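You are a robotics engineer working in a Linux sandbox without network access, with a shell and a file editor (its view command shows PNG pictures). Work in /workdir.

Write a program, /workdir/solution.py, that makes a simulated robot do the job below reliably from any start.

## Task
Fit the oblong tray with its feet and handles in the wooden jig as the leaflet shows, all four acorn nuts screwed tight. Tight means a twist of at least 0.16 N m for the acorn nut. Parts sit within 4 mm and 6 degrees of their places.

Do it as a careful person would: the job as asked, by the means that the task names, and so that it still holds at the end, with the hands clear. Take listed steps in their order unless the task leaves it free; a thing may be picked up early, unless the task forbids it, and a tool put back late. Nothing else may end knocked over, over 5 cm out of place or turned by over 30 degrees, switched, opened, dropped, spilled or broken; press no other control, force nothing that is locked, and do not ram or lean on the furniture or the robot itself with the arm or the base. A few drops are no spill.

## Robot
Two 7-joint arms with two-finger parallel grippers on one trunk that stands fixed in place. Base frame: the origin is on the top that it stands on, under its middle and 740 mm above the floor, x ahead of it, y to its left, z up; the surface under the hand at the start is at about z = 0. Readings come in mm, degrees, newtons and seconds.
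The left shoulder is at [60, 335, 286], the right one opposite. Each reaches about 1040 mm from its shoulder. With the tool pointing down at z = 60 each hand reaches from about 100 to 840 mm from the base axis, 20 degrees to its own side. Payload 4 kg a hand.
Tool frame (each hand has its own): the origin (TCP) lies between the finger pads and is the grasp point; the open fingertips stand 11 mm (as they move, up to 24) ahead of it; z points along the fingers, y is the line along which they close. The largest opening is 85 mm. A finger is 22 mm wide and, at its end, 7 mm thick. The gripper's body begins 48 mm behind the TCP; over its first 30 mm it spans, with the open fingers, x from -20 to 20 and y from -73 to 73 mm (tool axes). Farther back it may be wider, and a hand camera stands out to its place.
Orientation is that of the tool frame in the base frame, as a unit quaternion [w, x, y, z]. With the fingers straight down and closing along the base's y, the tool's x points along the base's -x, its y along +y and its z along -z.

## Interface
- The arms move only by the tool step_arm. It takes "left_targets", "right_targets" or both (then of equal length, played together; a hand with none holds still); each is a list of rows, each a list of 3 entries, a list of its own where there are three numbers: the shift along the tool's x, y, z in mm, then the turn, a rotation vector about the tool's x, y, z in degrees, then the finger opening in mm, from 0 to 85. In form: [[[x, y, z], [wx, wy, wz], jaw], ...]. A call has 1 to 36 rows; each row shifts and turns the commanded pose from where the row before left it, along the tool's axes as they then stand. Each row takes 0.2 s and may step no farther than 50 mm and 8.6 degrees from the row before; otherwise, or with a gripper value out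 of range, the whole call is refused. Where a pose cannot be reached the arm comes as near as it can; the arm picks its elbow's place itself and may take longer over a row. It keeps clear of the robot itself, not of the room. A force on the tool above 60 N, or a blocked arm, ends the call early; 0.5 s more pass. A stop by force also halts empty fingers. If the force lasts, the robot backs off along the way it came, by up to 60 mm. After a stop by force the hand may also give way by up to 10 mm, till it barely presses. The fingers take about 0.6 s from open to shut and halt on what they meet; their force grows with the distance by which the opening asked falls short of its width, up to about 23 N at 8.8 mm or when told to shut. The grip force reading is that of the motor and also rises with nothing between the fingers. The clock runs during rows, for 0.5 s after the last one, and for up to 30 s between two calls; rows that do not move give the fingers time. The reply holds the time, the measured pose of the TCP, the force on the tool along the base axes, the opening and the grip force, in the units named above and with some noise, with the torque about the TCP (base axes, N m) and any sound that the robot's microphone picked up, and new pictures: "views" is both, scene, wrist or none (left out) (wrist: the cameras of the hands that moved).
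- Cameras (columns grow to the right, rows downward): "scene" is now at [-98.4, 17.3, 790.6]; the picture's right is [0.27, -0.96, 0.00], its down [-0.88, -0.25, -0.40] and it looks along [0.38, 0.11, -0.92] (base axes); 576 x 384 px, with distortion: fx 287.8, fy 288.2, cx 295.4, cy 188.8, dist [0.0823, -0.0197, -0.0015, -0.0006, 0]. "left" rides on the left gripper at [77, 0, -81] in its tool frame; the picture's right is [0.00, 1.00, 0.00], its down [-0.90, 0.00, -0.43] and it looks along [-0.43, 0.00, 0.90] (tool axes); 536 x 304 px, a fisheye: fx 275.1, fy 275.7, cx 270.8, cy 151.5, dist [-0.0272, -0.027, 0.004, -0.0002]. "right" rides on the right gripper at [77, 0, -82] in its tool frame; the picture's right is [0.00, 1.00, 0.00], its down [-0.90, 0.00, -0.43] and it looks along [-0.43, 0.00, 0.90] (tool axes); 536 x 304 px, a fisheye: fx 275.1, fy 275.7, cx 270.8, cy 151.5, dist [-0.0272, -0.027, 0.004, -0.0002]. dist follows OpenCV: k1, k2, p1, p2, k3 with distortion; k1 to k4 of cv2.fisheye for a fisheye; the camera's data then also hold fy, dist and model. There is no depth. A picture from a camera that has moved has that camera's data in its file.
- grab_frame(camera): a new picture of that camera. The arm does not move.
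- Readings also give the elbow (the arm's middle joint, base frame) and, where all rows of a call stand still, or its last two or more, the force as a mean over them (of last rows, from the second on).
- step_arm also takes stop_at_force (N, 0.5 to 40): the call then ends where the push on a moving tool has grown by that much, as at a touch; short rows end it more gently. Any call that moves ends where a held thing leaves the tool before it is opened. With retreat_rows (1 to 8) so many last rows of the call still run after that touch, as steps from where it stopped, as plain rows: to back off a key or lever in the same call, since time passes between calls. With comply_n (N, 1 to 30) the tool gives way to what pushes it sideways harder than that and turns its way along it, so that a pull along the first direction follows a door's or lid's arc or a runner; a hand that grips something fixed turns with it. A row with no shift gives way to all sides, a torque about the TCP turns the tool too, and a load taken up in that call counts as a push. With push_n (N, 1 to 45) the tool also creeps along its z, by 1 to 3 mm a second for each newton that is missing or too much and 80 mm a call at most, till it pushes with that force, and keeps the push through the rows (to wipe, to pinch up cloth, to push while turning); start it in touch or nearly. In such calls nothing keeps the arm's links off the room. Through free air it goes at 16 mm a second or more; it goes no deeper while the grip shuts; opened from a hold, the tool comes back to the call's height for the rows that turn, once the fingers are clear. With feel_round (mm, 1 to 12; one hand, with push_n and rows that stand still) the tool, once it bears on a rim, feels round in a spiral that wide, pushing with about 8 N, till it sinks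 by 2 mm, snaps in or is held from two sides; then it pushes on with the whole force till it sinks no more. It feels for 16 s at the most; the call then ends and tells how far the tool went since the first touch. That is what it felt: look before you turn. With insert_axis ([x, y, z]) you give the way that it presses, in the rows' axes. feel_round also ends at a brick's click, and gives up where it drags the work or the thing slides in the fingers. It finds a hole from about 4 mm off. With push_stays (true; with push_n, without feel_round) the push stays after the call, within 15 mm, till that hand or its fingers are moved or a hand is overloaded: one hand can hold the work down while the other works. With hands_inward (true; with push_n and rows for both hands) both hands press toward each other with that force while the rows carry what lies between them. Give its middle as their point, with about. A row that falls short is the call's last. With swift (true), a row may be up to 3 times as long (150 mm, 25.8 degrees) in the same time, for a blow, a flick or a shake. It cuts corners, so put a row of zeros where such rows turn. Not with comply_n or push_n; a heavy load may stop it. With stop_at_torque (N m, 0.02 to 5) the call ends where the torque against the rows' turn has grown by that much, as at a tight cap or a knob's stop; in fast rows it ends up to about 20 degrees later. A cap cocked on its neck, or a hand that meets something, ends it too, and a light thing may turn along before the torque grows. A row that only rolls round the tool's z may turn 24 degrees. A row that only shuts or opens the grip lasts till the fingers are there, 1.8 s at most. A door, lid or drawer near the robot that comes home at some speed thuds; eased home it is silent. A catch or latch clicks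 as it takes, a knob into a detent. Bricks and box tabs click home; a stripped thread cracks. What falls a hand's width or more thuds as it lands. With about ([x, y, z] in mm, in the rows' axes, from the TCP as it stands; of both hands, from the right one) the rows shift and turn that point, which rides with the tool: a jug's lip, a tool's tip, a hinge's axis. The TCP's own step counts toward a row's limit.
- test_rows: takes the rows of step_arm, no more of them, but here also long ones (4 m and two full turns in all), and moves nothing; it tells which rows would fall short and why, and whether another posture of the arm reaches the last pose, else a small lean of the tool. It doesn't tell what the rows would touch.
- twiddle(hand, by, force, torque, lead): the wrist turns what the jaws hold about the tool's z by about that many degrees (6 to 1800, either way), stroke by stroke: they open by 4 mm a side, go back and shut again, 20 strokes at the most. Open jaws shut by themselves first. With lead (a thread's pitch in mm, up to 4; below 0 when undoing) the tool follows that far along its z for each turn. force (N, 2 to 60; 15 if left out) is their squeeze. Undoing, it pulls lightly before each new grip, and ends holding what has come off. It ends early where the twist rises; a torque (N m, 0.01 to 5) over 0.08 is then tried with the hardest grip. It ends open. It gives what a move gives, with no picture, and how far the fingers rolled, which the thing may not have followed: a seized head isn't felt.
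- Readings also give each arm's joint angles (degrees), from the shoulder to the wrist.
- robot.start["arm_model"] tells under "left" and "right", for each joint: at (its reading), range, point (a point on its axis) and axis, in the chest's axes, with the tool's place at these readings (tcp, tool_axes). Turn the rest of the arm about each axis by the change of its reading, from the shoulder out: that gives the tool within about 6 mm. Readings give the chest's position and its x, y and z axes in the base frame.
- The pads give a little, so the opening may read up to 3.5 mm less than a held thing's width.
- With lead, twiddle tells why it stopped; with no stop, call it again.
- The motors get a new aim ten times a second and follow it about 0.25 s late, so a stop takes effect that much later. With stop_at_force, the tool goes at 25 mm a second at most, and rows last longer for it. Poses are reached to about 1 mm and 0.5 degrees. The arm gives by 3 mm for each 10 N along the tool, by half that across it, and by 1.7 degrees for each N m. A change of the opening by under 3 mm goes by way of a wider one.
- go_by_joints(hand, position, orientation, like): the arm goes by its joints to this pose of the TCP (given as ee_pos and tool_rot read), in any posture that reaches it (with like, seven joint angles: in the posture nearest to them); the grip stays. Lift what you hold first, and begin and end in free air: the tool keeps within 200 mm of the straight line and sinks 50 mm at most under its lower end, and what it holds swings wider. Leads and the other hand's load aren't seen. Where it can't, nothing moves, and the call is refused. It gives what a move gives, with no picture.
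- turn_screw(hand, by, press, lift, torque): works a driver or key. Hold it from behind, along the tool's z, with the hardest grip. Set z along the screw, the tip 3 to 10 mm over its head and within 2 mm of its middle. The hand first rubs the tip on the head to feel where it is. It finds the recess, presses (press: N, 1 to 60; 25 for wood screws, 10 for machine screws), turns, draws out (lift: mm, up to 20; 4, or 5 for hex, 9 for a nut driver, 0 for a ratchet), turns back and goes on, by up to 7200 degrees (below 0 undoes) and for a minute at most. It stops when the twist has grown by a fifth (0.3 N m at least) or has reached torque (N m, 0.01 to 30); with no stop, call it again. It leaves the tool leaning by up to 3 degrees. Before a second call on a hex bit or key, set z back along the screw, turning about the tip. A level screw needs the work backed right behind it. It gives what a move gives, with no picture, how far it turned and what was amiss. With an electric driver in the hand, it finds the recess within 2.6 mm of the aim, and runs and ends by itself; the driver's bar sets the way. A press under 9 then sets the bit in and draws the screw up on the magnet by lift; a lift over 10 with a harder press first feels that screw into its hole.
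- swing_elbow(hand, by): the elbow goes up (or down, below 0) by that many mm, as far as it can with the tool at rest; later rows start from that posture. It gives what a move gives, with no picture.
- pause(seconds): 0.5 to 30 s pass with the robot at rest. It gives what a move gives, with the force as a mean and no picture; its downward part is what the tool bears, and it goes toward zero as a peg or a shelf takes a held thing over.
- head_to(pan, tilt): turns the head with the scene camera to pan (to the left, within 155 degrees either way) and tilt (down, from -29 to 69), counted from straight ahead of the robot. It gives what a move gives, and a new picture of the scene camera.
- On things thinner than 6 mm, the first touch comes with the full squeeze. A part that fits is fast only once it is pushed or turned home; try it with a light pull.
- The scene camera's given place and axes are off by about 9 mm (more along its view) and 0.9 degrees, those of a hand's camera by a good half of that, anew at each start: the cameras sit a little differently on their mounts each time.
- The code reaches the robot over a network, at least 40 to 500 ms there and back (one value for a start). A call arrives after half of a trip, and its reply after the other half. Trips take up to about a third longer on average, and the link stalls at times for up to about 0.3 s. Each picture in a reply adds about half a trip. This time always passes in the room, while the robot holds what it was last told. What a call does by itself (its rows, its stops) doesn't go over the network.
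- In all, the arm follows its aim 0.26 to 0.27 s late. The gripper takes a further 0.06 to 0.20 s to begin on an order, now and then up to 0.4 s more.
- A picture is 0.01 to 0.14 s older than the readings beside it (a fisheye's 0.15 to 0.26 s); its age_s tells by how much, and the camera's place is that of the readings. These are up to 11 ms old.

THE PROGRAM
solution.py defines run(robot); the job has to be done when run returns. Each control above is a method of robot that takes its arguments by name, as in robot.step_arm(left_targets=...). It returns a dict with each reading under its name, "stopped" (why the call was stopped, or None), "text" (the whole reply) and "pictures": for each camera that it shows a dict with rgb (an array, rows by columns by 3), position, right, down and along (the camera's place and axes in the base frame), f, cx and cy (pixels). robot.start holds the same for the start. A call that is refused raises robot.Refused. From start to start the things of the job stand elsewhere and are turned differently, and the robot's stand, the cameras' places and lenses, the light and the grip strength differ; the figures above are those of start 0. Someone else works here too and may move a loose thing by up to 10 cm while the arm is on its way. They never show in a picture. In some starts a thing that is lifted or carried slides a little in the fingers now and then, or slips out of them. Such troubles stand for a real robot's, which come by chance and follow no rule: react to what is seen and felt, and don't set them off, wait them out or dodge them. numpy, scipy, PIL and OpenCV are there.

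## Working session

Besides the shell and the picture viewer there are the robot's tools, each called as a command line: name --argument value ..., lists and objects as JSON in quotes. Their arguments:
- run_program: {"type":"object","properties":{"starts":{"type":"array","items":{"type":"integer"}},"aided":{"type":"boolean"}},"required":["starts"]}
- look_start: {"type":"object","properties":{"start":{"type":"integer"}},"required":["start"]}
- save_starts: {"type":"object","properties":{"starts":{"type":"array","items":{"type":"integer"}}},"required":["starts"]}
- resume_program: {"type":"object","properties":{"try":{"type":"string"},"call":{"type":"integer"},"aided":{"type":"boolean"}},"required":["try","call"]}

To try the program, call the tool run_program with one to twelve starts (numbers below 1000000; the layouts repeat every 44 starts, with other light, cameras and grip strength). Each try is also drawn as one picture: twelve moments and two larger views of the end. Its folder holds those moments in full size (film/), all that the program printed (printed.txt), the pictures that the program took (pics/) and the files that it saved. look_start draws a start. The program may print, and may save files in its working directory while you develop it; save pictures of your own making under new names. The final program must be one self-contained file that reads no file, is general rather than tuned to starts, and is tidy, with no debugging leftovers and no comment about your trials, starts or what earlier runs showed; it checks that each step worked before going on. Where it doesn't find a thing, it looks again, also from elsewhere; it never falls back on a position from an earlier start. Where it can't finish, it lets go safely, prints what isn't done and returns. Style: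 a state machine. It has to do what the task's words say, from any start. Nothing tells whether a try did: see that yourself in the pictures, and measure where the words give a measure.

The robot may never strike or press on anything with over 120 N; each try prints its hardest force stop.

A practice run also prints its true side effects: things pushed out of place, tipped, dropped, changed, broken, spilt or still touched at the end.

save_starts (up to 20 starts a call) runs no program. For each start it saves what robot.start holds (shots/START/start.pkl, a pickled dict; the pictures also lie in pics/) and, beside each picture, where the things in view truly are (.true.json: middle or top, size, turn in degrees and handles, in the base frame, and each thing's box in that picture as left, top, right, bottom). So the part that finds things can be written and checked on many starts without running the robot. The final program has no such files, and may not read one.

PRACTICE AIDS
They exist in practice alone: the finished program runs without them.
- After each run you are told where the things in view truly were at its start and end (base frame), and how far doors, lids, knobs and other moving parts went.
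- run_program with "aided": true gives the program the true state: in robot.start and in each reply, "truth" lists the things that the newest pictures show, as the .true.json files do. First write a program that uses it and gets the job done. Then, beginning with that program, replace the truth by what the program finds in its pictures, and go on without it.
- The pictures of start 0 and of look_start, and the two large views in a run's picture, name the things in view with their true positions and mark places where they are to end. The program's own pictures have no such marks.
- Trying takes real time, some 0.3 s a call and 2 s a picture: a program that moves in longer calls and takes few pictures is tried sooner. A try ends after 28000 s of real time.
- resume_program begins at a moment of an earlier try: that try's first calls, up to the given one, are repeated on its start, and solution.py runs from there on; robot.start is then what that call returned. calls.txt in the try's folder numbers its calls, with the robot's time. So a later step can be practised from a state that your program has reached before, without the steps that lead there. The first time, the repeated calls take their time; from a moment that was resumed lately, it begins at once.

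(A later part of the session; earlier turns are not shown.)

```bash
cd /workdir && cat src/h_plan.py src/i_arm.py src/l_motion.py
```

```text
# ---------------------------------------------------------------- planning the arms' ways

CAMERA = shift(77, 0, -81.5) @ turn(y=-25.5)    # in the tool frame; it looks along its z
MAST_BEARING = 107.0                            # from a shoulder, inward
CLUTTER = 68.0      # whatever lies about unseen is lower than this


def stance_of(side, tool):
    """A tool pose in terms that blend well: the wrist's bearing and distance, the tool's height, spin and lean."""
    reach = wrist_of(tool) - SHOULDER[side]
    bearing = np.degrees(np.arctan2(reach[1], reach[0]))
    *_, z, w = Rotation.from_matrix((tool @ DOWN)[:3, :3]).as_quat()
    yaw = 2 * np.degrees(np.arctan2(z, w))
    lean = twist_between(np.eye(4), turn(z=-yaw) @ tool @ DOWN)[3:5]
    roll = 180 - posture(side, tool)[0][6]
    return vec(bearing, np.hypot(*reach[:2]), tool[2, 3], roll + wrapped(OUTWARD[side] * (yaw - bearing) - roll), *lean)


def tools_at(side, stances):
    """The tool poses for stances, with the wrist kept within the arm's span."""
    bearing, distance, height, spin = stances.T[:4]
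    axes = (Rotation.from_euler('z', bearing + OUTWARD[side] * spin, degrees=True)
            * Rotation.from_rotvec(np.c_[stances[:, 4:], 0 * spin], degrees=True)).as_matrix() @ DOWN[:3, :3]
    rise = height - HAND * axes[:, 2, 2] - SHOULDER[side][2]
    distance = np.clip(distance, *(np.sqrt(np.maximum(span ** 2 - rise ** 2, 0)) for span in SPAN))
    reach = np.c_[distance * np.cos(np.radians(bearing)), distance * np.sin(np.radians(bearing)), rise]
    tools = np.tile(np.eye(4), (len(stances), 1, 1))
    tools[:, :3, :3], tools[:, :3, 3] = axes, SHOULDER[side] + reach + HAND * axes[:, :, 2]
    return tools


def travelled(tools):
    """How far along a way each of its poses lies, in rows at full speed."""
    steps = np.linalg.norm(np.diff(tools[:, :3, 3], axis=0), axis=1)
    turns = Rotation.from_matrix(tools[1:, :3, :3] @ np.swapaxes(tools[:-1, :3, :3], 1, 2)).magnitude()
    return np.r_[0, np.cumsum(np.maximum(steps / 42, np.degrees(turns) / 7.6))]


def sweep(side, stances, pace):
    """Tool poses from the first stance by way of the others, `pace` rows apart."""
    way = [stances[0]]
    for start, end in zip(stances, stances[1:]):
        shares = np.linspace(0, 1, 25)
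        run = travelled(tools_at(side, start + (end - start) * shares[:, None]))
        shares = np.interp(np.linspace(0, run[-1], int(np.ceil(run[-1] / pace - 0.01)) + 1), run, shares)
        way += list(start + (end - start) * shares[1:, None])
    return tools_at(side, np.array(way))


def swing(tools, tool):
    """The cost of the turn from one tool pose to each of the others."""
    return 0.15 * Rotation.from_matrix(tools[:, :3, :3] @ tool[:3, :3].T).magnitude()


def strain(side, tools):
    """How near the poses bring the arm to its limits: 0 when at ease, infinite when beyond them."""
    joints = posture(side, tools)[0]
    spare = np.minimum(joints - JOINT_LOW, JOINT_HIGH - joints)[..., [0, 1, 4, 5, 6]].min(-1)
    span = np.linalg.norm(wrist_of(tools) - SHOULDER[side], axis=-1)
    spare = np.minimum(spare, np.minimum(span - SPAN[0], SPAN[1] - span) + 0.01)
    return np.where(spare < 0, np.inf, ramp(spare, 30, 0) ** 2)


@lru_cache(maxsize=None)
def part_balls(kind):
    return np.vstack([carry_balls(frame, balls_in(np.array([-half, half])))
                      for frame, half in ([block((-140, -92, 0), (140, 92, 24))] if kind == 'tray' else BLOCKS[kind])])


@dataclass
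class Load:
    """A part in the fingers."""
    kind: str
    pose: np.ndarray    # in the tool frame
    width: float


def tool_balls(jaw, load=None):
    """Balls on the tool: the hand and what it holds."""
    balls = hand_balls(round(jaw))
    return np.vstack([balls, carry_balls(load.pose, part_balls(load.kind))]) if load else balls


def lowest(tool, balls):
    return np.min(carry_balls(tool, balls) @ (0, 0, 1, -1))


def clearance(balls, others):
    return np.min(cdist(balls[:, :3], others[:, :3]) - balls[:, 3:] - others[:, 3])


class Space:
    """The room that one arm has to move in."""

    def __init__(self, side, blocks, robot_balls):
        self.side, self.robot_balls = side, robot_balls
        self.frames, self.halves = blocks

    def to_blocks(self, balls, chosen=slice(None), skim=False):
        """From each ball to each block; with `skim`, a fingertip that stays above a block counts as well clear of it."""
        frames, halves = self.frames[chosen], self.halves[chosen]
        axes, radii = frames[:, :3, :3], balls[..., 3:]
        local = (balls[..., :3] @ np.hstack(axes)).reshape(balls.shape[:-1] + (-1, 3)) - (frames[:, None, :3, 3] @ axes)[:, 0]
        beyond = np.maximum(np.abs(local) - halves, 0)
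        distances = np.sqrt(np.einsum('...k,...k', beyond, beyond)) - radii
        return distances + 9 * ((beyond[..., 2] > radii + 0.5) & (radii < 5)) if skim else distances

    def room(self, tools, balls, skim=False):
        """For each tool pose, the least distance from the arm, with these balls on its tool, to anything else."""
        hand = carry_balls(tools, balls)
        links = link_balls(self.side, posture(self.side, tools)[1], wrist_of(tools))
        near = self.to_blocks(np.c_[tools[:, :3, 3], np.full(len(tools), 280)]).min(0) < 0
        large = self.halves.max(1) > 150
        outer = np.concatenate([hand, links[:, 9:]], 1)
        between = cdist(outer[..., :3].reshape(-1, 3), self.robot_balls[:, :3]) - self.robot_balls[:, 3]
        return np.min([self.to_blocks(hand, near | large, skim).min((1, 2)), self.to_blocks(links[:, 3:], large).min((1, 2)),
                       np.min(between.min(1).reshape(outer.shape[:2]) - outer[..., 3], 1)], 0)

    def cost(self, stops, balls):
        """How awkward each candidate is, infinite if it can't be done; stops[n, k] is its k-th pose."""
        costs = strain(self.side, stops).max(1)
        able = np.isfinite(costs)
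        if able.any():
            room = self.room(stops[able].reshape(-1, 4, 4), balls, skim=True).reshape(-1, stops.shape[1]).min(1)
            costs[able] += np.where(room < 0.5, np.inf, 3 * ramp(room, 9, 0) ** 2)
        return costs

    def blindness(self, tools, target):
        """For each tool pose, 1 if something stands between its camera and the target, else 0."""
        sight = balls_along((tools @ CAMERA)[..., :3, 3], target, 6, 12)[..., :-1, :]
        near = self.to_blocks(np.r_[target, 250]) < 0
        return 1.0 * (self.to_blocks(sight, near).min((-2, -1)) < 0)

    def passable(self, stances, balls, needed):
        tools = sweep(self.side, stances, 0.3)
        joints = posture(self.side, tools)[0]
        low, high = np.minimum(JOINT_LOW - 3, joints[0] - 1), np.maximum(JOINT_HIGH + 3, joints[0] + 1)
        return (np.all((joints > low) & (joints < high)) and np.all(np.abs(np.diff(joints, axis=0)) < 25)
                and self.room(tools, balls).min() > needed)

    def detours(self, first, last, level):
        """Stances to pass between two others: none, nearer in or further out, or tucked in past the camera's mast."""
        yield []
        for distance in (420, 560, 330):
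            yield [vec(stance[0], distance, *stance[2:4], *stance[4:] * level) for stance in (first, last)]
        inward = -OUTWARD[self.side]
        behind = [inward * stance[0] > MAST_BEARING for stance in (first, last)]
        for spin in (90, 270) if behind[0] != behind[1] and not level else ():
            yield [vec(inward * (MAST_BEARING + (33 if end else -40)), 220, 200, spin, 0, 0) for end in behind]

    def way_out(self, tool, balls, height):
        """The stance to which the tool can rise, straight up or else along its fingers, to clear that height; or None."""
        stance, rise = stance_of(self.side, tool), max(0, height - lowest(tool, balls))
        needed = min(0.5, self.room(tool[None], balls)[0] - 1.5)
        ends = stance + (0, 0, rise, 0, 0, 0), stance_of(self.side, tool @ shift(z=rise / min(tool[2, 2], -0.5)))
        return next((end for end in ends if self.passable([stance, end], balls, needed)), None)

    def routes(self, start, end, balls, level):
        """Free routes between two tool poses as stances, the plainest first: up, across and down; `level` keeps the lean."""
        least = min(1, self.room(start[None], balls)[0] - 1.5)
        for lift in (0, 45, 110) if level else (0, 45, 110, 200, 300):
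            first, last = (self.way_out(tool, balls, CLUTTER + lift) for tool in (start, end))
            if first is None or last is None:
                return
            tops = self.room(tools_at(self.side, np.array([first, last])), balls)
            for detour in self.detours(first, last, level):
                if self.passable([first, *detour, last], balls, np.clip(tops.min() - 1, least, 8)):
                    yield [stance_of(self.side, start), first, *detour, last, stance_of(self.side, end)]

    def bears(self, tools, elbows, load=None):
        """Whether the arm, with its elbow there, keeps off the room, and well off a tray that it carries."""
        links = link_balls(self.side, elbows, wrist_of(tools))
        room = self.to_blocks(links[:, 3:], self.halves.max(1) > 150).min((1, 2))
        if room.min() < min(4, room[0] - 1.5):
            return False
        if load is not None and load.kind == 'tray':
            rims = carry_balls(tools @ load.pose, np.c_[oval(143, 94, 12, 24), np.full(24, 14)])
            room = vec(*[clearance(rim, own[:13]) for rim, own in zip(rims, links)])
            return room.min() > min(35, room[0] - 3, room[-1] - 3)
        return True

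    def ways(self, joints, start, end, jaw, load=None):
        """Free ways from a posture to a tool pose: the rows' poses, and the joints at the end."""
        tray = load is not None and load.kind == 'tray'
        for route in itertools.islice(self.routes(start, end, tool_balls(jaw, load), tray), 8):
            way = np.array([start, *sweep(self.side, route, 0.5 if tray else 1)[1:-1], end])
            elbows, final = trace(self.side, joints, way)
            if self.bears(way, elbows, load):
                yield list(way[1:]), final


def viewpoints(target, distances, yaws, elevations=(64.5, 52, 77, 40)):
    """Tool poses whose camera looks at the target, and how far each is from the first choices."""
    choices = list(itertools.product(enumerate(distances), enumerate(elevations), yaws))
    tools = [shift(*target) @ turn(z=yaw) @ turn(y=elevation - 90) @ DOWN @ shift(z=-distance) @ inverse(CAMERA)
             for (_, distance), (_, elevation), yaw in choices]
    return np.array(tools), np.array([0.8 * far + 0.5 * steep for (far, _), (steep, _), _ in choices])


# ---------------------------------------------------------------- moving the arms

class Mishap(Exception):
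    """A step that didn't work out; its text says why."""


class NoWay(Mishap):
    """An arm can't get somewhere; it hasn't set out."""


def line(start, end, step, turn_step=7.6):
    """Poses on the straight way to the end, at most `step` and `turn_step` apart."""
    distance, angle = gap(start, end)
    count = int(np.ceil(max(distance / step, angle / turn_step, 1e-3)))
    twist = twist_between(start, end)
    return [nudged(start, twist * (n + 1) / count) for n in range(count)]


def rows_of(start, poses, jaws):
    rows = []
    for before, after, jaw in zip([start, *poses], poses, jaws):
        twist = twist_between(np.eye(4), inverse(before) @ after).round(4)
        rows.append([twist[:3].tolist(), twist[3:].tolist(), float(jaw)])
    return rows


class Arm:
    """One arm: `aim` is where it settles for what it was last told, `load` the part in its fingers."""

    def __init__(self, rig, side):
        self.rig, self.side = rig, side
        self.aim, self.jaw, self.load = self.tool, min(self.width, OPEN), None
        self.samples = 0
        self.home = shift(300, 305 * OUTWARD[side], 830) @ turn(y=-35) @ turn(z=180) @ DOWN @ shift(z=HAND)

    def read(self, name):
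        return self.rig.reading[f'{self.side}_{name}']

    @property
    def tool(self):
        w, *xyz = self.read('tool_rot')
        pose = shift(*self.read('ee_pos'))
        pose[:3, :3] = Rotation.from_quat([*xyz, w]).as_matrix()
        return pose

    @property
    def width(self):
        return float(np.clip(self.read('gripper_width'), 0, OPEN))

    @property
    def joints(self):
        return vec(*self.read('joint angles'))

    @property
    def resting(self):
        return gap(self.aim, self.home)[0] < 30

    @property
    def holding(self):
        return self.load is not None and self.width > max(0.35 * self.load.width, self.load.width - 12)

    def links(self):
        return link_balls(self.side, vec(*self.read('elbow')), wrist_of(self.tool))

    def resume(self):
        """Takes up the measured pose as the aim, after a call that didn't end where it was told."""
        self.aim, self.samples = self.tool, 0

    def play(self, poses, jaws=None, **options):
        """Runs through the poses, a row each; returns why it stopped early, or None."""
        jaws = [self.jaw] * len(poses) if jaws is None else jaws
        for first in range(0, len(poses), 36):
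            chunk = poses[first:first + 36]
            rows = rows_of(self.aim, chunk, jaws[first:])
            reply = self.rig.call('step_arm', **{f'{self.side}_targets': rows}, **options)
            distance, angle = gap(self.aim, chunk[-1])
            self.aim, self.jaw = chunk[-1], rows[-1][2]
            short = any('out of reach' in key for key in reply)
            if reply['stopped'] or short or 'push_n' in options:
                self.resume()
                if self.load and not self.holding:
                    raise Mishap(f'the {self.load.kind} has slipped out of the fingers')
                return reply['stopped'] or ('out of reach' if short else None)
            if 'stop_at_torque' in options:
                return None
            self.samples = 1 if distance > 45 or angle > 15 else min(self.samples + 1, 3)
        self.aim = nudged(self.aim, twist_between(self.aim, self.tool) / self.samples)
        return None

    def glide(self, end, step=20.0, **options):
        return self.play(line(self.aim, end, step, min(7.6, step / 2)), **options)

    def move(self, end, step=20.0, **options):
        """A glide that has to get to its end."""
        stop = self.glide(end, step, **options)
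        if stop:
            raise Mishap(f'the {self.side} arm was stopped: {stop}')

    def grip(self, jaw):
        self.rig.call('step_arm', **{f'{self.side}_targets': rows_of(self.aim, [self.aim], [jaw])})
        self.jaw = jaw

    def manages(self, poses):
        """Whether the robot itself expects to follow these poses."""
        poses = poses[::-1][::(len(poses) - 1) // 36 + 1][::-1]
        reply = self.rig.call('test_rows', **{f'{self.side}_targets': rows_of(self.aim, poses, [self.jaw] * 36)})
        return not any('fall short' in key for key in reply)

    def raise_elbow(self):
        """Brings the elbow back to the top of its swing, where the plans expect it."""
        best = posture(self.side, self.tool)[1]
        if np.linalg.norm(best - self.read('elbow')) > 60:
            self.rig.call('swing_elbow', hand=self.side, by=float(best[2] - self.read('elbow')[2]))

    def unwind(self):
        """From any posture in free air: up, and by the joints to the resting place."""
        stance = stance_of(self.side, self.tool)
        self.glide(tools_at(self.side, np.array([[*stance[:2], max(stance[2], 380), *stance[3:]]]))[0], 35)
        x, y, z, w = Rotation.from_matrix(self.home[:3, :3]).as_quat().tolist()
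        self.rig.call('go_by_joints', hand=self.side, position=place(self.home).tolist(), orientation=[w, x, y, z],
                      like=posture(self.side, self.home)[0].tolist())
        self.resume()


class Rig:
    """The link to the robot: its latest readings, its arms and its cameras."""

    def __init__(self, robot):
        self.robot, self.reading = robot, dict(robot.start)
        self.arms = [Arm(self, side) for side in SIDES]
        self.cameras = {name: Camera(table_colour(picture)) for name, picture in robot.start['pictures'].items()}

    def call(self, control, **arguments):
        try:
            reply = getattr(self.robot, control)(**arguments)
        except self.robot.Refused as refusal:
            raise Mishap(f'{control} was refused: {refusal}') from refusal
        self.reading.update(reply)
        return reply

    def other(self, arm):
        return self.arms[arm is self.arms[0]]

    def view_of(self, name, picture):
        balls, blocks = [TRUNK], []
        for arm in self.arms:
            balls.append(arm.links())
            if arm.side == name:
                blocks = [carry(arm.tool, corners) for corners in finger_blocks(arm.width)]
            else:
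                balls.append(carry_balls(arm.tool, hand_balls(round(arm.width))))
        return View(picture, self.cameras[name], np.vstack(balls), blocks)

    def look(self, name):
        """A new view from that camera, once the arms have come to rest."""
        self.call('pause', seconds=0.7)
        return self.view_of(name, self.call('grab_frame', camera=name)['pictures'][name])


# ---------------------------------------------------------------- getting about the bench

class Motion:
    """Moves the arms about the bench without touching anything; an idle arm waits at its resting place."""

    def __init__(self, rig, bench):
        self.rig, self.bench = rig, bench
        self.looks = []     # the side, target and eye of each visit

    def space(self, arm, without=(), as_it_is=False):
        other = self.rig.other(arm)
        if as_it_is or other.load:
            balls = [carry_balls(other.tool, tool_balls(other.width, other.load)), other.links()]
        else:
            balls = [carry_balls(other.home, hand_balls(OPEN)),
                     link_balls(other.side, posture(other.side, other.home)[1], wrist_of(other.home))]
        return Space(arm.side, self.bench.blocks(without), np.vstack([TRUNK, np.vstack(balls) + (0, 0, 0, 20)]))

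    def travel(self, arm, end, jaw=None):
        jaw = arm.jaw if jaw is None else jaw
        for may_swing in (not arm.load, True):
            if may_swing:
                arm.raise_elbow()
            ways = self.space(arm, as_it_is=True).ways(arm.joints, arm.aim, end, max(jaw, arm.width), arm.load)
            way = next((way for way, _ in itertools.islice(ways, 4) if arm.manages(way)), None)
            if way:
                stop = arm.play(way, [jaw] * len(way))
                if stop:
                    raise Mishap(f'the {arm.side} arm was stopped on its way: {stop}')
                return
        raise NoWay(f'the {arm.side} arm finds no way to {place(end).round()}')

    def allows(self, arm, poses):
        """Whether the arm can follow the poses without its elbow touching anything."""
        poses = np.array([arm.aim, *poses])
        return self.space(arm).bears(poses, trace(arm.side, arm.joints, poses)[0]) and arm.manages(list(poses[1:]))

    def rest(self, arm):
        if not arm.resting and not arm.load:
            try:
                self.travel(arm, arm.home)
            except NoWay:
                arm.unwind()

    def go(self, arm, end, jaw=None):
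        self.rest(self.rig.other(arm))
        self.travel(arm, end, jaw)

    def visit(self, target, distances=(230, 290, 360), arms=None, yaws=range(0, 360, 30)):
        """A view of the target from a free hand's camera.

        Where it can be had, it is from another side than before, and toward the wall, so that no lamp glares on the metal.
        """
        options = []
        for arm in arms or [arm for arm in self.rig.arms if not arm.load]:
            tools, costs = viewpoints(target, distances, yaws)
            eyes, balls = (tools @ CAMERA)[:, :3, 3], tool_balls(max(arm.jaw, arm.width))
            costs += self.space(arm).cost(tools[:, None], balls + (0, 0, 0, 8)) + swing(tools, arm.aim) + 0.4 * arm.resting
            costs += 2 * ramp(unit(target - eyes) @ self.bench.wall[:3, 1], 0.3, -0.2)
            for side, before, eye in self.looks[-24:]:
                if side == arm.side and np.linalg.norm(before - target) < 40:
                    costs += 1.5 * ramp(np.linalg.norm(eyes - eye, axis=1), 160, 0)
            options += [(cost, arm, tool, eye) for cost, tool, eye in zip(costs, tools, eyes)
                        if np.isfinite(cost) and not behind_leaflet(self.bench.leaflet, eye, target)
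                        and lowest(tool, balls) > CLUTTER]
        for _, arm, tool, eye in sorted(options, key=lambda option: option[0])[:12]:
            try:
                self.go(arm, tool)
            except NoWay:
                continue
            self.looks.append((arm.side, target, eye))
            return self.rig.look(arm.side)
        raise NoWay(f'no hand can look at {target.round()}')

    def rehearse(self, arm, part, transfer):
        """Whether the arm can get through a whole transfer."""
        self.rest(self.rig.other(arm))
        holds = holds_of(part.kind, is_lying(part))
        pick, put = part.pose @ transfer.grasp, transfer.goal @ transfer.grasp
        load = Load(part.kind, inverse(transfer.grasp), holds.width)
        for there, joints in itertools.islice(self.space(arm).ways(arm.joints, arm.aim, pick @ shift(z=-HOVER), holds.opening), 1):
            joints = trace(arm.side, joints, np.array([pick, shift(z=12) @ pick]))[1]
            for onward, _ in self.space(arm, [part]).ways(joints, shift(z=12) @ pick, shift(z=25) @ put, holds.width, load):
                return arm.manages([*there, pick, *onward, put])
        return False

    def plan(self, part, goals, twist=False, most_skew=np.inf):
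        """A transfer of the part to one of the goals that has been rehearsed, or None."""
        options = [(arm, [transfer for transfer in transfers(self.space(arm, [part]), part, goals, arm.aim, twist)
                          if transfer.skew <= most_skew]) for arm in self.rig.arms]
        for arm, ways in sorted(options, key=lambda option: option[1][0].cost + 0.4 * option[0].resting if option[1] else 0):
            failed = []
            arm.raise_elbow()
            for transfer in ways:
                if len(failed) < 10 and all(gap(transfer.grasp, grasp)[1] > 17 for grasp in failed):
                    if self.rehearse(arm, part, transfer):
                        return transfer
                    failed.append(transfer.grasp)
        return None

    def free_places(self, kind, near, without=()):
        """Poses on clear table, within easy reach of both arms if there are any such, for setting a part down."""
        points = FLOOR_PLAN[::4, ::4].reshape(-1, 2)
        reach = np.array([np.linalg.norm(points - shoulder[:2], axis=1) for shoulder in SHOULDER.values()])
        scores = np.abs(reach - 500).max(0) + 0.2 * np.linalg.norm(points - near[:2], axis=1)
        inside = (plan_value(self.bench.top, points) > (170 if kind == 'tray' else 90)) & (points[:, 0] > 180)
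        points = points[inside][np.argsort(scores[inside])][:400]
        space = self.space(self.rig.arms[0], without)
        things = space.frames[:, 2, 3] > 0
        radius = {'tray': 185, 'handle': 100}.get(kind, 65)
        clear = space.to_blocks(np.c_[points, np.full(len(points), 15), np.full(len(points), radius)], things).min(1) > 0
        clear &= tray_radius(self.bench.jig, np.c_[points, 0 * points[:, 0]]) > 1 + radius / 150
        chosen = []
        for point in points[clear]:
            if len(chosen) < 4 and all(np.linalg.norm(point - other) > 70 for other in chosen):
                chosen.append(point)
        return np.array([upright(*point, 0, yaw) for point in chosen for yaw in range(0, 360, 45)]).reshape(-1, 4, 4)
```

```bash
cd /workdir && cat src/j_grasp.py src/f_find.py && cat dev/wrap.py && cat build.py && cat tmp/sub.py
```

```text
# ---------------------------------------------------------------- ways to hold the parts

TIP = 24.2      # how far the nearly closed fingertips stand ahead of the TCP
PAD = 11.0      # half a pad's width
HOVER = 60.0    # how far back the hand stops to look before it grips
FIRST_TURN = 48.0       # given to a nut before the fingers first let go of it
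STROKE_OPENING = 31


def pinch(frame, pitch, across, back):
    """The tool pose, closing along the frame's y, that has the frame's origin between its pads, `back` from the tips."""
    return frame @ turn(y=pitch) @ DOWN @ shift(-across, 0, back - TIP)


def pinch_down_to(frame, pitch, depth, across=0.0):
    """A pinch whose lowest corner lies `depth` under the frame's origin."""
    sin, cos = np.sin(np.radians(pitch)), np.cos(np.radians(pitch))
    across -= 5 * sin
    return pinch(frame, pitch, across, (depth - PAD * abs(sin) - across * sin) / cos)


@dataclass
class Holds:
    """The ways to hold a part: tool poses in its frame, and how poor each is."""
    tools: np.ndarray
    costs: np.ndarray
    width: float        # what the opening reads with the part held
    opening: float      # before the grip
    release: float      # after it


@lru_cache(maxsize=None)
def holds_of(kind, lying):
    pitches = (0, 10, -10, 20, -20, 30, -30, 40, -40, 50, -50)
    if lying:
        height, across, back, sizes = {'foot': (22, 3.5, 6.5, (22.5, 42, 40)), 'nut': (17, 3.5, 6.5, (23.5, 42, 40)),
                                       'handle': (31, 7, 4, (47, 66, 64))}[kind]
        ways = [(pinch(upright(0, 0, height, yaw), pitch, across * np.sign(pitch), back), abs(abs(pitch) - 45) / 15)
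                for yaw in (0, 180) for pitch in (35, -35, 45, -45, 55, -55)]
    elif kind == 'tray':
        sizes = (3.5, 14, 14)
        ways = [(pinch_down_to(turn(z=side) @ shift(x, -87.7, 6.3) @ turn(x=33) @ upright(0, 0, 11, yaw), pitch, 11),
                 (pitch / 25) ** 2 + (x / 16) ** 2)
                for side in (0, 180) for yaw in (0, 180) for x in (0, 12, -12, 24, -24) for pitch in pitches]
    elif kind == 'handle':
        sizes = (12, 36, 26)
        ways = [(pinch(upright(0, 0, 44.5, yaw), pitch, 0, TIP - 2), (pitch / 35) ** 2)
                for yaw in (90, 270) for pitch in pitches + (60, -60)]
    else:
        height, depth, sizes = {'foot': (22, 13, (22.5, 38, 36)), 'nut': (13, 10, (23.5, 38, 32))}[kind]
        ways = [(pinch_down_to(upright(0, 0, height, yaw), pitch, depth, across), (pitch / 25) ** 2 + (across / 6) ** 2)
                for yaw in range(0, 360, 15) for pitch in pitches for across in ((0, 5, -5) if abs(pitch) < 15 else (0,))]
    return Holds(*map(np.array, zip(*ways)), *sizes)


def is_lying(part):
    return tilt_of(part.pose) > 45


def stops_round(tools, back, up):
    """For each tool pose: itself, drawn back along the fingers, and lifted."""
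    return np.stack([tools, tools @ shift(z=-back / 2), tools @ shift(z=-back), shift(z=up) @ tools], 1)


def turned_about(pivot, angle):
    """A turn about the upright through a pose, clockwise as seen from above."""
    return shift(*place(pivot)) @ turn(z=-angle) @ shift(*-place(pivot))


def equivalents(kind, pose):
    return np.array([pose @ turn(z=yaw) for yaw in range(0, 360, SYMMETRY[kind])])


@dataclass
class Transfer:
    """A way for one arm to take a part to a goal."""
    cost: float
    skew: float         # the share of the cost that is due to a poor hold
    side: str
    grasp: np.ndarray   # the tool's pose in the part's frame
    goal: np.ndarray


def place_costs(space, places, release, twist_about=None):
    stops = stops_round(places, 40, 25)
    if twist_about is not None:
        stops = np.concatenate([stops] + [turned_about(twist_about, share * FIRST_TURN) @ stops[:, :1] for share in (0.5, 1)], 1)
    return space.cost(stops, hand_balls(release))


def transfers(space, part, goals, tool, twist):
    """The best ways for the space's arm, with its tool at `tool`, to take the part to a goal and maybe twist it there."""
    holds = holds_of(part.kind, is_lying(part))
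    picks = part.pose @ holds.tools
    costs = holds.costs + swing(picks, tool) + space.cost(stops_round(picks, HOVER, 15), hand_balls(holds.opening))
    costs += space.blindness(stops_round(picks, HOVER, 15)[:, :3], carry(part.pose, middle(part.kind))).sum(1)
    order, found = np.argsort(costs)[:np.count_nonzero(np.isfinite(costs))], []
    for batch in (order[first:first + 24] for first in range(0, len(order), 24)):
        places = (goals[:, None] @ holds.tools[batch]).reshape(-1, 4, 4)
        extra = place_costs(space, places, holds.release, goals[0] if twist else None)
        turns = posture(space.side, places)[0] - np.tile(posture(space.side, picks[batch])[0], (len(goals), 1))
        extra += np.abs(turns).max(1) / (100 if part.kind == 'tray' else 700)
        found += [Transfer(total.min(), holds.costs[index], space.side, holds.tools[index], goals[total.argmin()])
                  for index, total in zip(batch, (costs[batch] + extra.reshape(len(goals), -1)).T) if np.isfinite(total.min())]
        if len(found) >= 30:
            break
    return sorted(found, key=lambda transfer: transfer.cost)


@dataclass
class Stroke:
    """A way to turn a nut beside its handle: the tool rolls to and fro about a pose that closes across the handle."""
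    tool: np.ndarray
    first: int
    last: int
    cost: float = 0.0

    def at(self, roll):
        return self.tool @ turn(z=roll)

    def roll_of(self, tool):
        return yaw_of(inverse(self.tool) @ tool)

    def rows(self, start, end):
        """The poses from one roll to another; the first, which hardly moves, gives the fingers time."""
        return [self.at(roll) for roll in np.linspace(start, end, int(np.ceil(abs(end - start) / 23.9)) + 1)]


def strokes(space, nut, tool):
    """The strokes that the space's arm, with its tool at `tool`, has room for."""
    found = []
    outward = stance_of(space.side, nut @ DOWN)[0]
    for lean, across, (first, last) in itertools.product((0, 3, 6), (90, 270), ((-47, 47), (-47, 0), (0, 47), (-23, 23))):
        leaning = turn(z=outward) @ turn(y=-lean) @ turn(z=yaw_of(nut) - outward + across)
        stroke = Stroke(shift(*carry(nut, (0, 0, 13))) @ leaning @ DOWN @ shift(z=-16), first, last)
        along = np.array([stroke.at(roll) for roll in np.linspace(first, last, 9)])
        stops = np.concatenate([along, along[[0, -1]] @ shift(z=-40)])
        stroke.cost = space.cost(stops[None], hand_balls(STROKE_OPENING))[0] + lean + 94 / (last - first) + swing(along[:1], tool)[0]
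        found.append(stroke)
    return [stroke for stroke in found if np.isfinite(stroke.cost)]


# ---------------------------------------------------------------- finding the large things

CELL = 8.0
FLOOR_PLAN = np.stack(np.meshgrid(np.arange(-400, 1400, CELL), np.arange(-1000, 1000, CELL), indexing='ij'), -1)
BORDER = 36     # cells
FLAT = vec(20, 20, 0, 0, 0, 6)      # the slack of a thing that rests on a level surface


def frame_points(half_x, half_y, z, count=9):
    steps = np.linspace(-1, 1, count)
    return np.vstack([box(half_x * steps, (-half_y, half_y), (z,)), box((-half_x, half_x), half_y * steps[1:-1], (z,))])


# What each thing looks like: kinds of stuff, and the points where each shows.
LOOKS = {
    'jig': [('pine', frame_points(125, 70, JIG_TOP)), ('pine', frame_points(70, 35, JIG_TOP, 5)),
            ('wood', frame_points(152, 97, JIG_TOP))],
    'tray': [('steel', oval(136, 86, 20, 32)), ('steel', oval(90, 50, 20, 16)), ('wood', oval(168, 118, 20, 32))],
    'leaflet': [('paper', sheet_points(np.linspace(-170, 170, 7), (70, 130, 190, 250))),
                ('paper', np.vstack([sheet_points(np.linspace(-196, 196, 9), (12,)), sheet_points((-196, 196), (70, 130))])),
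                ('wood', box(np.linspace(-196, 196, 9), (-112,), (0,))),
                ('wood', np.vstack([sheet_points((-228, 228), (12, 70)), box((-240, 240), (-90, -50), (0,))]))],
}


def floor_plan(view, image, z):
    return view.sample(image, np.dstack([FLOOR_PLAN, np.full(FLOOR_PLAN.shape[:2], z)]))


def cells_near(centre, radius):
    return np.linalg.norm(FLOOR_PLAN - centre[:2], axis=-1) < radius


def plan_value(plan, points):
    cells = np.round((np.asarray(points)[..., :2] - FLOOR_PLAN[0, 0]) / CELL)
    cells = np.clip(cells, 0, vec(*plan.shape) - 1).astype(int)
    return plan[cells[..., 0], cells[..., 1]]


def find_table(view):
    """For each cell of the floor plan, how far it lies inside the edge of the table that the robot stands on."""
    wood = (floor_plan(view, view.likeness('wood'), 0) > 0.5).astype(np.uint8)
    _, patches = cv2.connectedComponents(cv2.morphologyEx(wood, cv2.MORPH_OPEN, np.ones((4, 4), np.uint8)))
    ours = np.isin(patches, patches[cells_near(vec(300, 0), 560)]) & (patches > 0)
    top = np.zeros_like(wood)
    cv2.fillConvexPoly(top, cv2.convexHull(np.argwhere(ours)[:, ::-1].astype(np.int32)), 1)
    top[[0, -1]] = top[:, [0, -1]] = 0
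    return cv2.distanceTransform(top, cv2.DIST_L2, 5) * CELL


def search(view, kind, allowed):
    """Where, among the allowed cells, the view looks most like that thing standing on the table; None if nowhere."""
    plans = {(stuff, z): np.pad(floor_plan(view, view.likeness(stuff) - 0.4, z), BORDER) + 0.4
             for stuff, z in {(stuff, z) for stuff, points in LOOKS[kind] for z in points[:, 2]}}
    (top, left), (bottom, right) = np.argwhere(allowed).min(0), np.argwhere(allowed).max(0) + 1
    best, pose = 0.15, None
    for yaw in range(0, 360 if kind == 'leaflet' else 180, 5):
        scores = allowed[top:bottom, left:right].astype(np.float32)
        for stuff, points in LOOKS[kind]:
            cells = np.round(carry(turn(z=yaw), points)[:, :2] / CELL).astype(int) + BORDER
            scores *= sum(plans[stuff, z][top + i:bottom + i, left + j:right + j]
                          for (i, j), z in zip(cells, points[:, 2])) / len(points)
        scores = cv2.blur(scores, (3, 3))
        row, column = np.unravel_index(np.argmax(scores), scores.shape)
        if scores[row, column] > best:
            best, pose = scores[row, column], upright(*FLOOR_PLAN[top + row, left + column], 0, yaw)
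    if pose is None:
        return None
    return fit(kind, pose, [view], FLAT, (14, 8, 5, 3, 2, 1.5) if view.lens.fisheye else (6, 4, 3, 2, 1.5))


def find_wall(view, jig, leaflet):
    """The table's edge behind the leaflet, where the wall stands: a pose whose y points into the wall."""
    yaw = yaw_of(jig) + 90 * round(wrapped(yaw_of(leaflet) - yaw_of(jig)) / 90)
    along = upright(*place(leaflet), yaw)
    depths = np.arange(40, 400, 4.0)
    points = carry(along, np.stack(np.meshgrid(np.arange(-800, 800, 8.0), depths, [0.0]), -1)[:, :, 0])
    wood = view.sample(view.likeness('wood'), points)
    other = view.sample(1 - view.likeness('wood'), points)
    edge = along @ shift(y=depths[2:-2][np.argmax(np.sum(wood[:-4] * other[4:], 1))])
    return edge @ shift(y=max(0, np.max(carry(inverse(edge), list(SHOULDER.values()))[:, 1]) + 75))


def behind_leaflet(leaflet, eye, points):
    """Whether the leaflet hides the points from the eye."""
    sheet = inverse(leaflet @ SHEET)
    eye, points = carry(sheet, eye), carry(sheet, points)
    share = eye[1] / (eye[1] - points[..., 1] + 1e-9)
    crossing = eye + (points - eye) * share[..., None]
    return ((share > 0) & (share < 1.02) & np.all(np.abs(crossing[..., [0, 2]]) < SHEET_HALF + 12, -1)
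            | (np.abs(points[..., 0]) < SHEET_HALF[0] + 12) & (points[..., 1] > 0) & (points[..., 2] > -SHEET_HALF[1]))


# ================================================================ development wrapper
import pickle as _pk, time as _tm, traceback as _tb, base64 as _b64, zlib as _zl, builtins as _bi
np.set_printoptions(precision=1, suppress=True, linewidth=200)
_LOG = open('log.txt', 'w')
def print(*a, **k):
    _bi.print(*a, file=_LOG, flush=True)
    if not str(a[0]).startswith(('  ', '[')): _bi.print(f"@{_S['job'].rig.reading['time']:.0f}s #{_S['calls']}" if _S['job'] else '', *a)
_S = dict(calls=0, looks=0, state='', truth=None, job=None)
_KIND = {'tray foot': 'foot', 'oblong tray': 'tray', 'tray handle': 'handle', 'acorn nut': 'nut', 'leaflet': 'leaflet'}
def _ps(P): return f"({P[0,3]:.1f} {P[1,3]:.1f} {P[2,3]:.1f} y{yaw_of(P):.1f} t{tilt_of(P):.1f})"
def _true(kind, pose):
    c = carry(pose, middle(kind)); T = [t for t in (_S['truth'] or []) if _KIND.get(t['name']) == kind]
    if not T: return ''
    t = min(T, key=lambda t: np.linalg.norm(vec(*t['centre']) - c)); e = c - t['centre']
    return f" err[{e[0]:.1f} {e[1]:.1f} {e[2]:.1f} y{wrapped(yaw_of(pose) - t['yaw'], dict(SYMMETRY, leaflet=360)[kind]) * (kind != 'nut'):.1f} T{t['tilt']} z{t['foot_top_z'][0]:.0f}]"
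_call0 = Rig.call
def _call(self, control, **a):
    _S['calls'] += 1
    r = _call0(self, control, **a)
    if r.get('truth') and control == 'grab_frame': _S['truth'] = r['truth']
    odd = {k: v for k, v in r.items() if not k.startswith(('left_', 'right_', 'chest', 'stopped')) and k not in ('taken', 'text', 'time', 'truth', 'pictures', 'head pan, tilt', 'arm_model') and 'joints allow' not in k and 'so far' not in k}
    if control == 'test_rows': odd = {k: v for k, v in odd.items() if 'fall short' in k}
    if r.get('stopped') and not ('stop_at_force' in a and 'changed by as much' in r['stopped']): odd['STOP'] = r['stopped']
    if odd: print(f"      #{_S['calls']} {control}", str(odd)[:330])
    if control == 'swing_elbow': print('      swing', a, 'now off', np.linalg.norm(posture(a['hand'], self.arms[SIDES.index(a['hand'])].tool)[1] - r[a['hand'] + '_elbow']).round())
    return r
Rig.call = _call
_look0 = Rig.look
def _look(self, name):
    v = _look0(self, name); j = _S['job']
    pic = dict(v.picture); pic['rgb'] = cv2.imencode('.png', pic['rgb'])[1]
    b = j.bench
    d = dict(pic=pic, name=name, last={k: x for k, x in self.reading.items() if k not in ('pictures', 'arm_model', 'text', 'truth')}, truth=_S['truth'], state=_S['state'],
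             wood=v.camera.wood, mount=v.camera.mount, call=_S['calls'], load={a.side: (a.load.kind, a.load.pose) for a in self.arms if a.load},
             bench=b and dict(top=b.top.astype(np.float16), jig=b.jig, leaflet=b.leaflet, wall=b.wall, loose=[(p.kind, p.pose, p.quality) for p in b.loose], filled=[s.filled for s in b.slots]))
    open(f"look_{_S['looks']:03d}.pkl", 'wb').write(_zl.compress(_pk.dumps(d), 1)); v.number = _S['looks']; _S['looks'] += 1
    return v
Rig.look = _look
_fit0 = fit
def fit(kind, pose, views, *a, **k):
    f = _fit0(kind, pose, views, *a, **k)
    import sys; who = sys._getframe(1).f_code.co_name
    if who != 'identify':
        print(f"      fit {who} L{getattr(views[0], 'number', '')} {kind} {_ps(f.pose)} m{f.match:.2f} s{f.seen:.2f} d{twist_between(pose, f.pose)}" + (_true('tray' if kind == 'holes' else kind, f.pose) if kind != 'jig' else ''))
    return f
_cal0 = calibrate
def calibrate(jig, views):
    p, m = _cal0(jig, views); print('      calibrate', _ps(jig), '->', _ps(p), np.round(np.array(m) * 100).astype(int), {k: c.mount.round(2).tolist() for k, c in _S['job'].rig.cameras.items()}); return p, m
_spot0 = spot
def spot(view, *a):
    S = _spot0(view, *a)
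    if _S['state'] != 'measure_jig' or not view.lens.fisheye:
        print(f"      spot L{getattr(view, 'number', '')}", ' | '.join(f"{s.kind}{'-lying' if is_lying(s) else ''} q{s.quality:.2f} ({s.pose[0,3]:.0f} {s.pose[1,3]:.0f} {s.pose[2,3]:.0f})" + _true(s.kind, s.pose) for s in S))
    return S
_glide0 = Arm.glide
def _glide(self, end, step=20.0, **o):
    r = _glide0(self, end, step, **o); j = _S['job']
    if 'stop_at_force' in o and _S['state'] == 'gauge': print(f"      gauge {carry(inverse(j.task.slot.pose), carry(self.tool, (0, 0, TIP)))} {r}"[:60])
    if 'stop_at_force' in o and self.load and j.task.transfer and (r or step < 2):
        print(f"      lowered: off goal {twist_between(j.task.transfer.goal, self.tool @ self.load.pose)} F{self.read('force')} w{self.width} {'touch' if r else 'free'}")
    return r
Arm.glide = _glide
_play0 = Arm.play
def _play(self, poses, jaws=None, **o):
    r = _play0(self, poses, jaws, **o)
    if _S['state'] == 'run_down' and self.jaw == 0: print(f"      stroke T{self.read('wrist_torque')} F{self.read('force')} w{self.width} g{self.read('gripper_force')}")
    return r
Arm.play = _play
_take0 = Job.take_on
def _take(self, part, slot):
    r = _take0(self, part, slot); t = self.task and self.task.transfer
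    print(f"      plan {part.kind} {_ps(part.pose)} q{part.quality:.2f} -> {slot and slot.name}: " + (f"{t.side} cost {t.cost:.1f} skew {t.skew:.1f} goal {_ps(t.goal)}" if r else 'NONE'))
    return r
Job.take_on = _take
def _state(name):
    f = getattr(Job, name)
    def g(self):
        _S['state'] = name
        print(f"[{self.rig.reading['time']:.0f}s #{_S['calls']} cpu{_tm.process_time():.0f}] {name}", flush=True)
        if self.bench and self.bench.slots:
            keep = dict(bench=self.bench, cameras=self.rig.cameras, stage=self.stage, state=name, looks=self.motion.looks, task=self.task and {**vars(self.task), 'arm': self.task.arm and self.task.arm.side},
                        arms=[{k: v for k, v in vars(a).items() if k != 'rig'} for a in self.rig.arms], reading={k: x for k, x in self.rig.reading.items() if k not in ('pictures', 'arm_model', 'text', 'truth')})
            open(f"state_{_S['calls']:04d}_{name}.pkl", 'wb').write(_zl.compress(_dumps(keep), 1))
        if _STOP(self, name): return None
        if name in ('seat', 'set_down') and self.task.arm.load and self.rig.robot.start.get('truth') is not None and self.task.arm.load.kind != 'tray':
            a = self.task.arm; self.rig.look(a.side); print('      HELD', a.load.kind, _true(a.load.kind, a.tool @ a.load.pose), 'w', a.width, a.load.width)
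        r = f(self)
        if name == 'measure_jig':
            for p in self.bench.loose: print(f"      loose {p.kind} {_ps(p.pose)} q{p.quality:.2f}")
            print('      leaflet', _ps(self.bench.leaflet), 'wall', _ps(self.bench.wall))
        return r
    setattr(Job, name, g)
class _P(_pk.Pickler):
    def persistent_id(self, o): return o.__name__ if isinstance(o, type) and o.__name__ in ('Bench', 'Thing', 'Slot', 'Load', 'Transfer', 'Camera', 'Stroke') else None
class _U(_pk.Unpickler):
    def persistent_load(self, n): return globals()[n]
def _dumps(o):
    import io; f = io.BytesIO(); _P(f).dump(o); return f.getvalue()
for _n in 'survey measure_jig find choose approach grasp carry line_up_tray seat release set_down inspect reach_nut run_down tighten gauge recover'.split(): _state(_n)
def _STOP(job, name): return False
_RESUME = None
def run(robot):
    if _RESUME:
        import io; k = _U(io.BytesIO(_zl.decompress(_b64.b64decode(_RESUME)))).load(); _S['calls'] = _RESUME_CALL
        robot.start = {**k['reading'], **robot.start, 'pictures': {}}
    job = _S['job'] = Job(robot)
    if _RESUME:
        job.bench, job.rig.cameras, job.stage = k['bench'], k['cameras'], k['stage']; job.motion = Motion(job.rig, job.bench); job.motion.looks = k['looks']
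        for a, v in zip(job.rig.arms, k['arms']): vars(a).update(v)
        if k['task']: job.task = Task(**{**k['task'], 'arm': k['task']['arm'] and job.rig.arms[SIDES.index(k['task']['arm'])]})
        job.survey = getattr(job, k['state'])
    try: job.run()
    except Exception: print('CRASH', _tb.format_exc())
    print(f"END {job.rig.reading['time']:.0f}s calls {_S['calls']} looks {_S['looks']} cpu {_tm.process_time():.0f} mishaps {job.mishaps}")
"""build.py final | dev [extra python] | resume RUNDIR CALL [extra python]"""
import glob, sys, base64, shutil, time, os
src = ''.join(open(f).read() for f in sorted(glob.glob('/workdir/src/[a-z]_*.py')))
mode = sys.argv[1]
if mode != 'final':
    src += open('/workdir/dev/wrap.py').read()
    extra = sys.argv[2:]
    if mode == 'resume':
        f = sorted(glob.glob(f'/workdir/runs/{extra[0]}/state_{int(extra[1]):04d}_*'), key=os.path.getmtime)[0]; print(f)
        src += f"\n_RESUME = {base64.b64encode(open(f,'rb').read())!r}\n_RESUME_CALL = {int(extra[1])}\n"; extra = extra[2:]
    for e in extra: src += '\n' + (open(e).read() if e.endswith('.py') else e) + '\n'
compile(src, 'solution.py', 'exec'); open('/workdir/solution.py', 'w').write(src)
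shutil.copytree('/workdir/src', f'/workdir/bak/src_{time.strftime("%d_%H%M%S")}')
print(len(src.splitlines()), 'lines')
def sub(f,a,b):
    f='/workdir/src/'+f if not f.startswith(('dev/','tmp/')) else '/workdir/'+f
    s=open(f).read(); assert s.count(a)==1,(f,s.count(a),a); open(f,'w').write(s.replace(a,b))
def between(f,a,z,b):
    f='/workdir/src/'+f if not f.startswith(('dev/','tmp/')) else '/workdir/'+f
    s=open(f).read(); assert s.count(a)==1,(f,s.count(a),a); i=s.index(a); j=s.index(z,i+1) if z else len(s); open(f,'w').write(s[:i]+b+s[j:])
```

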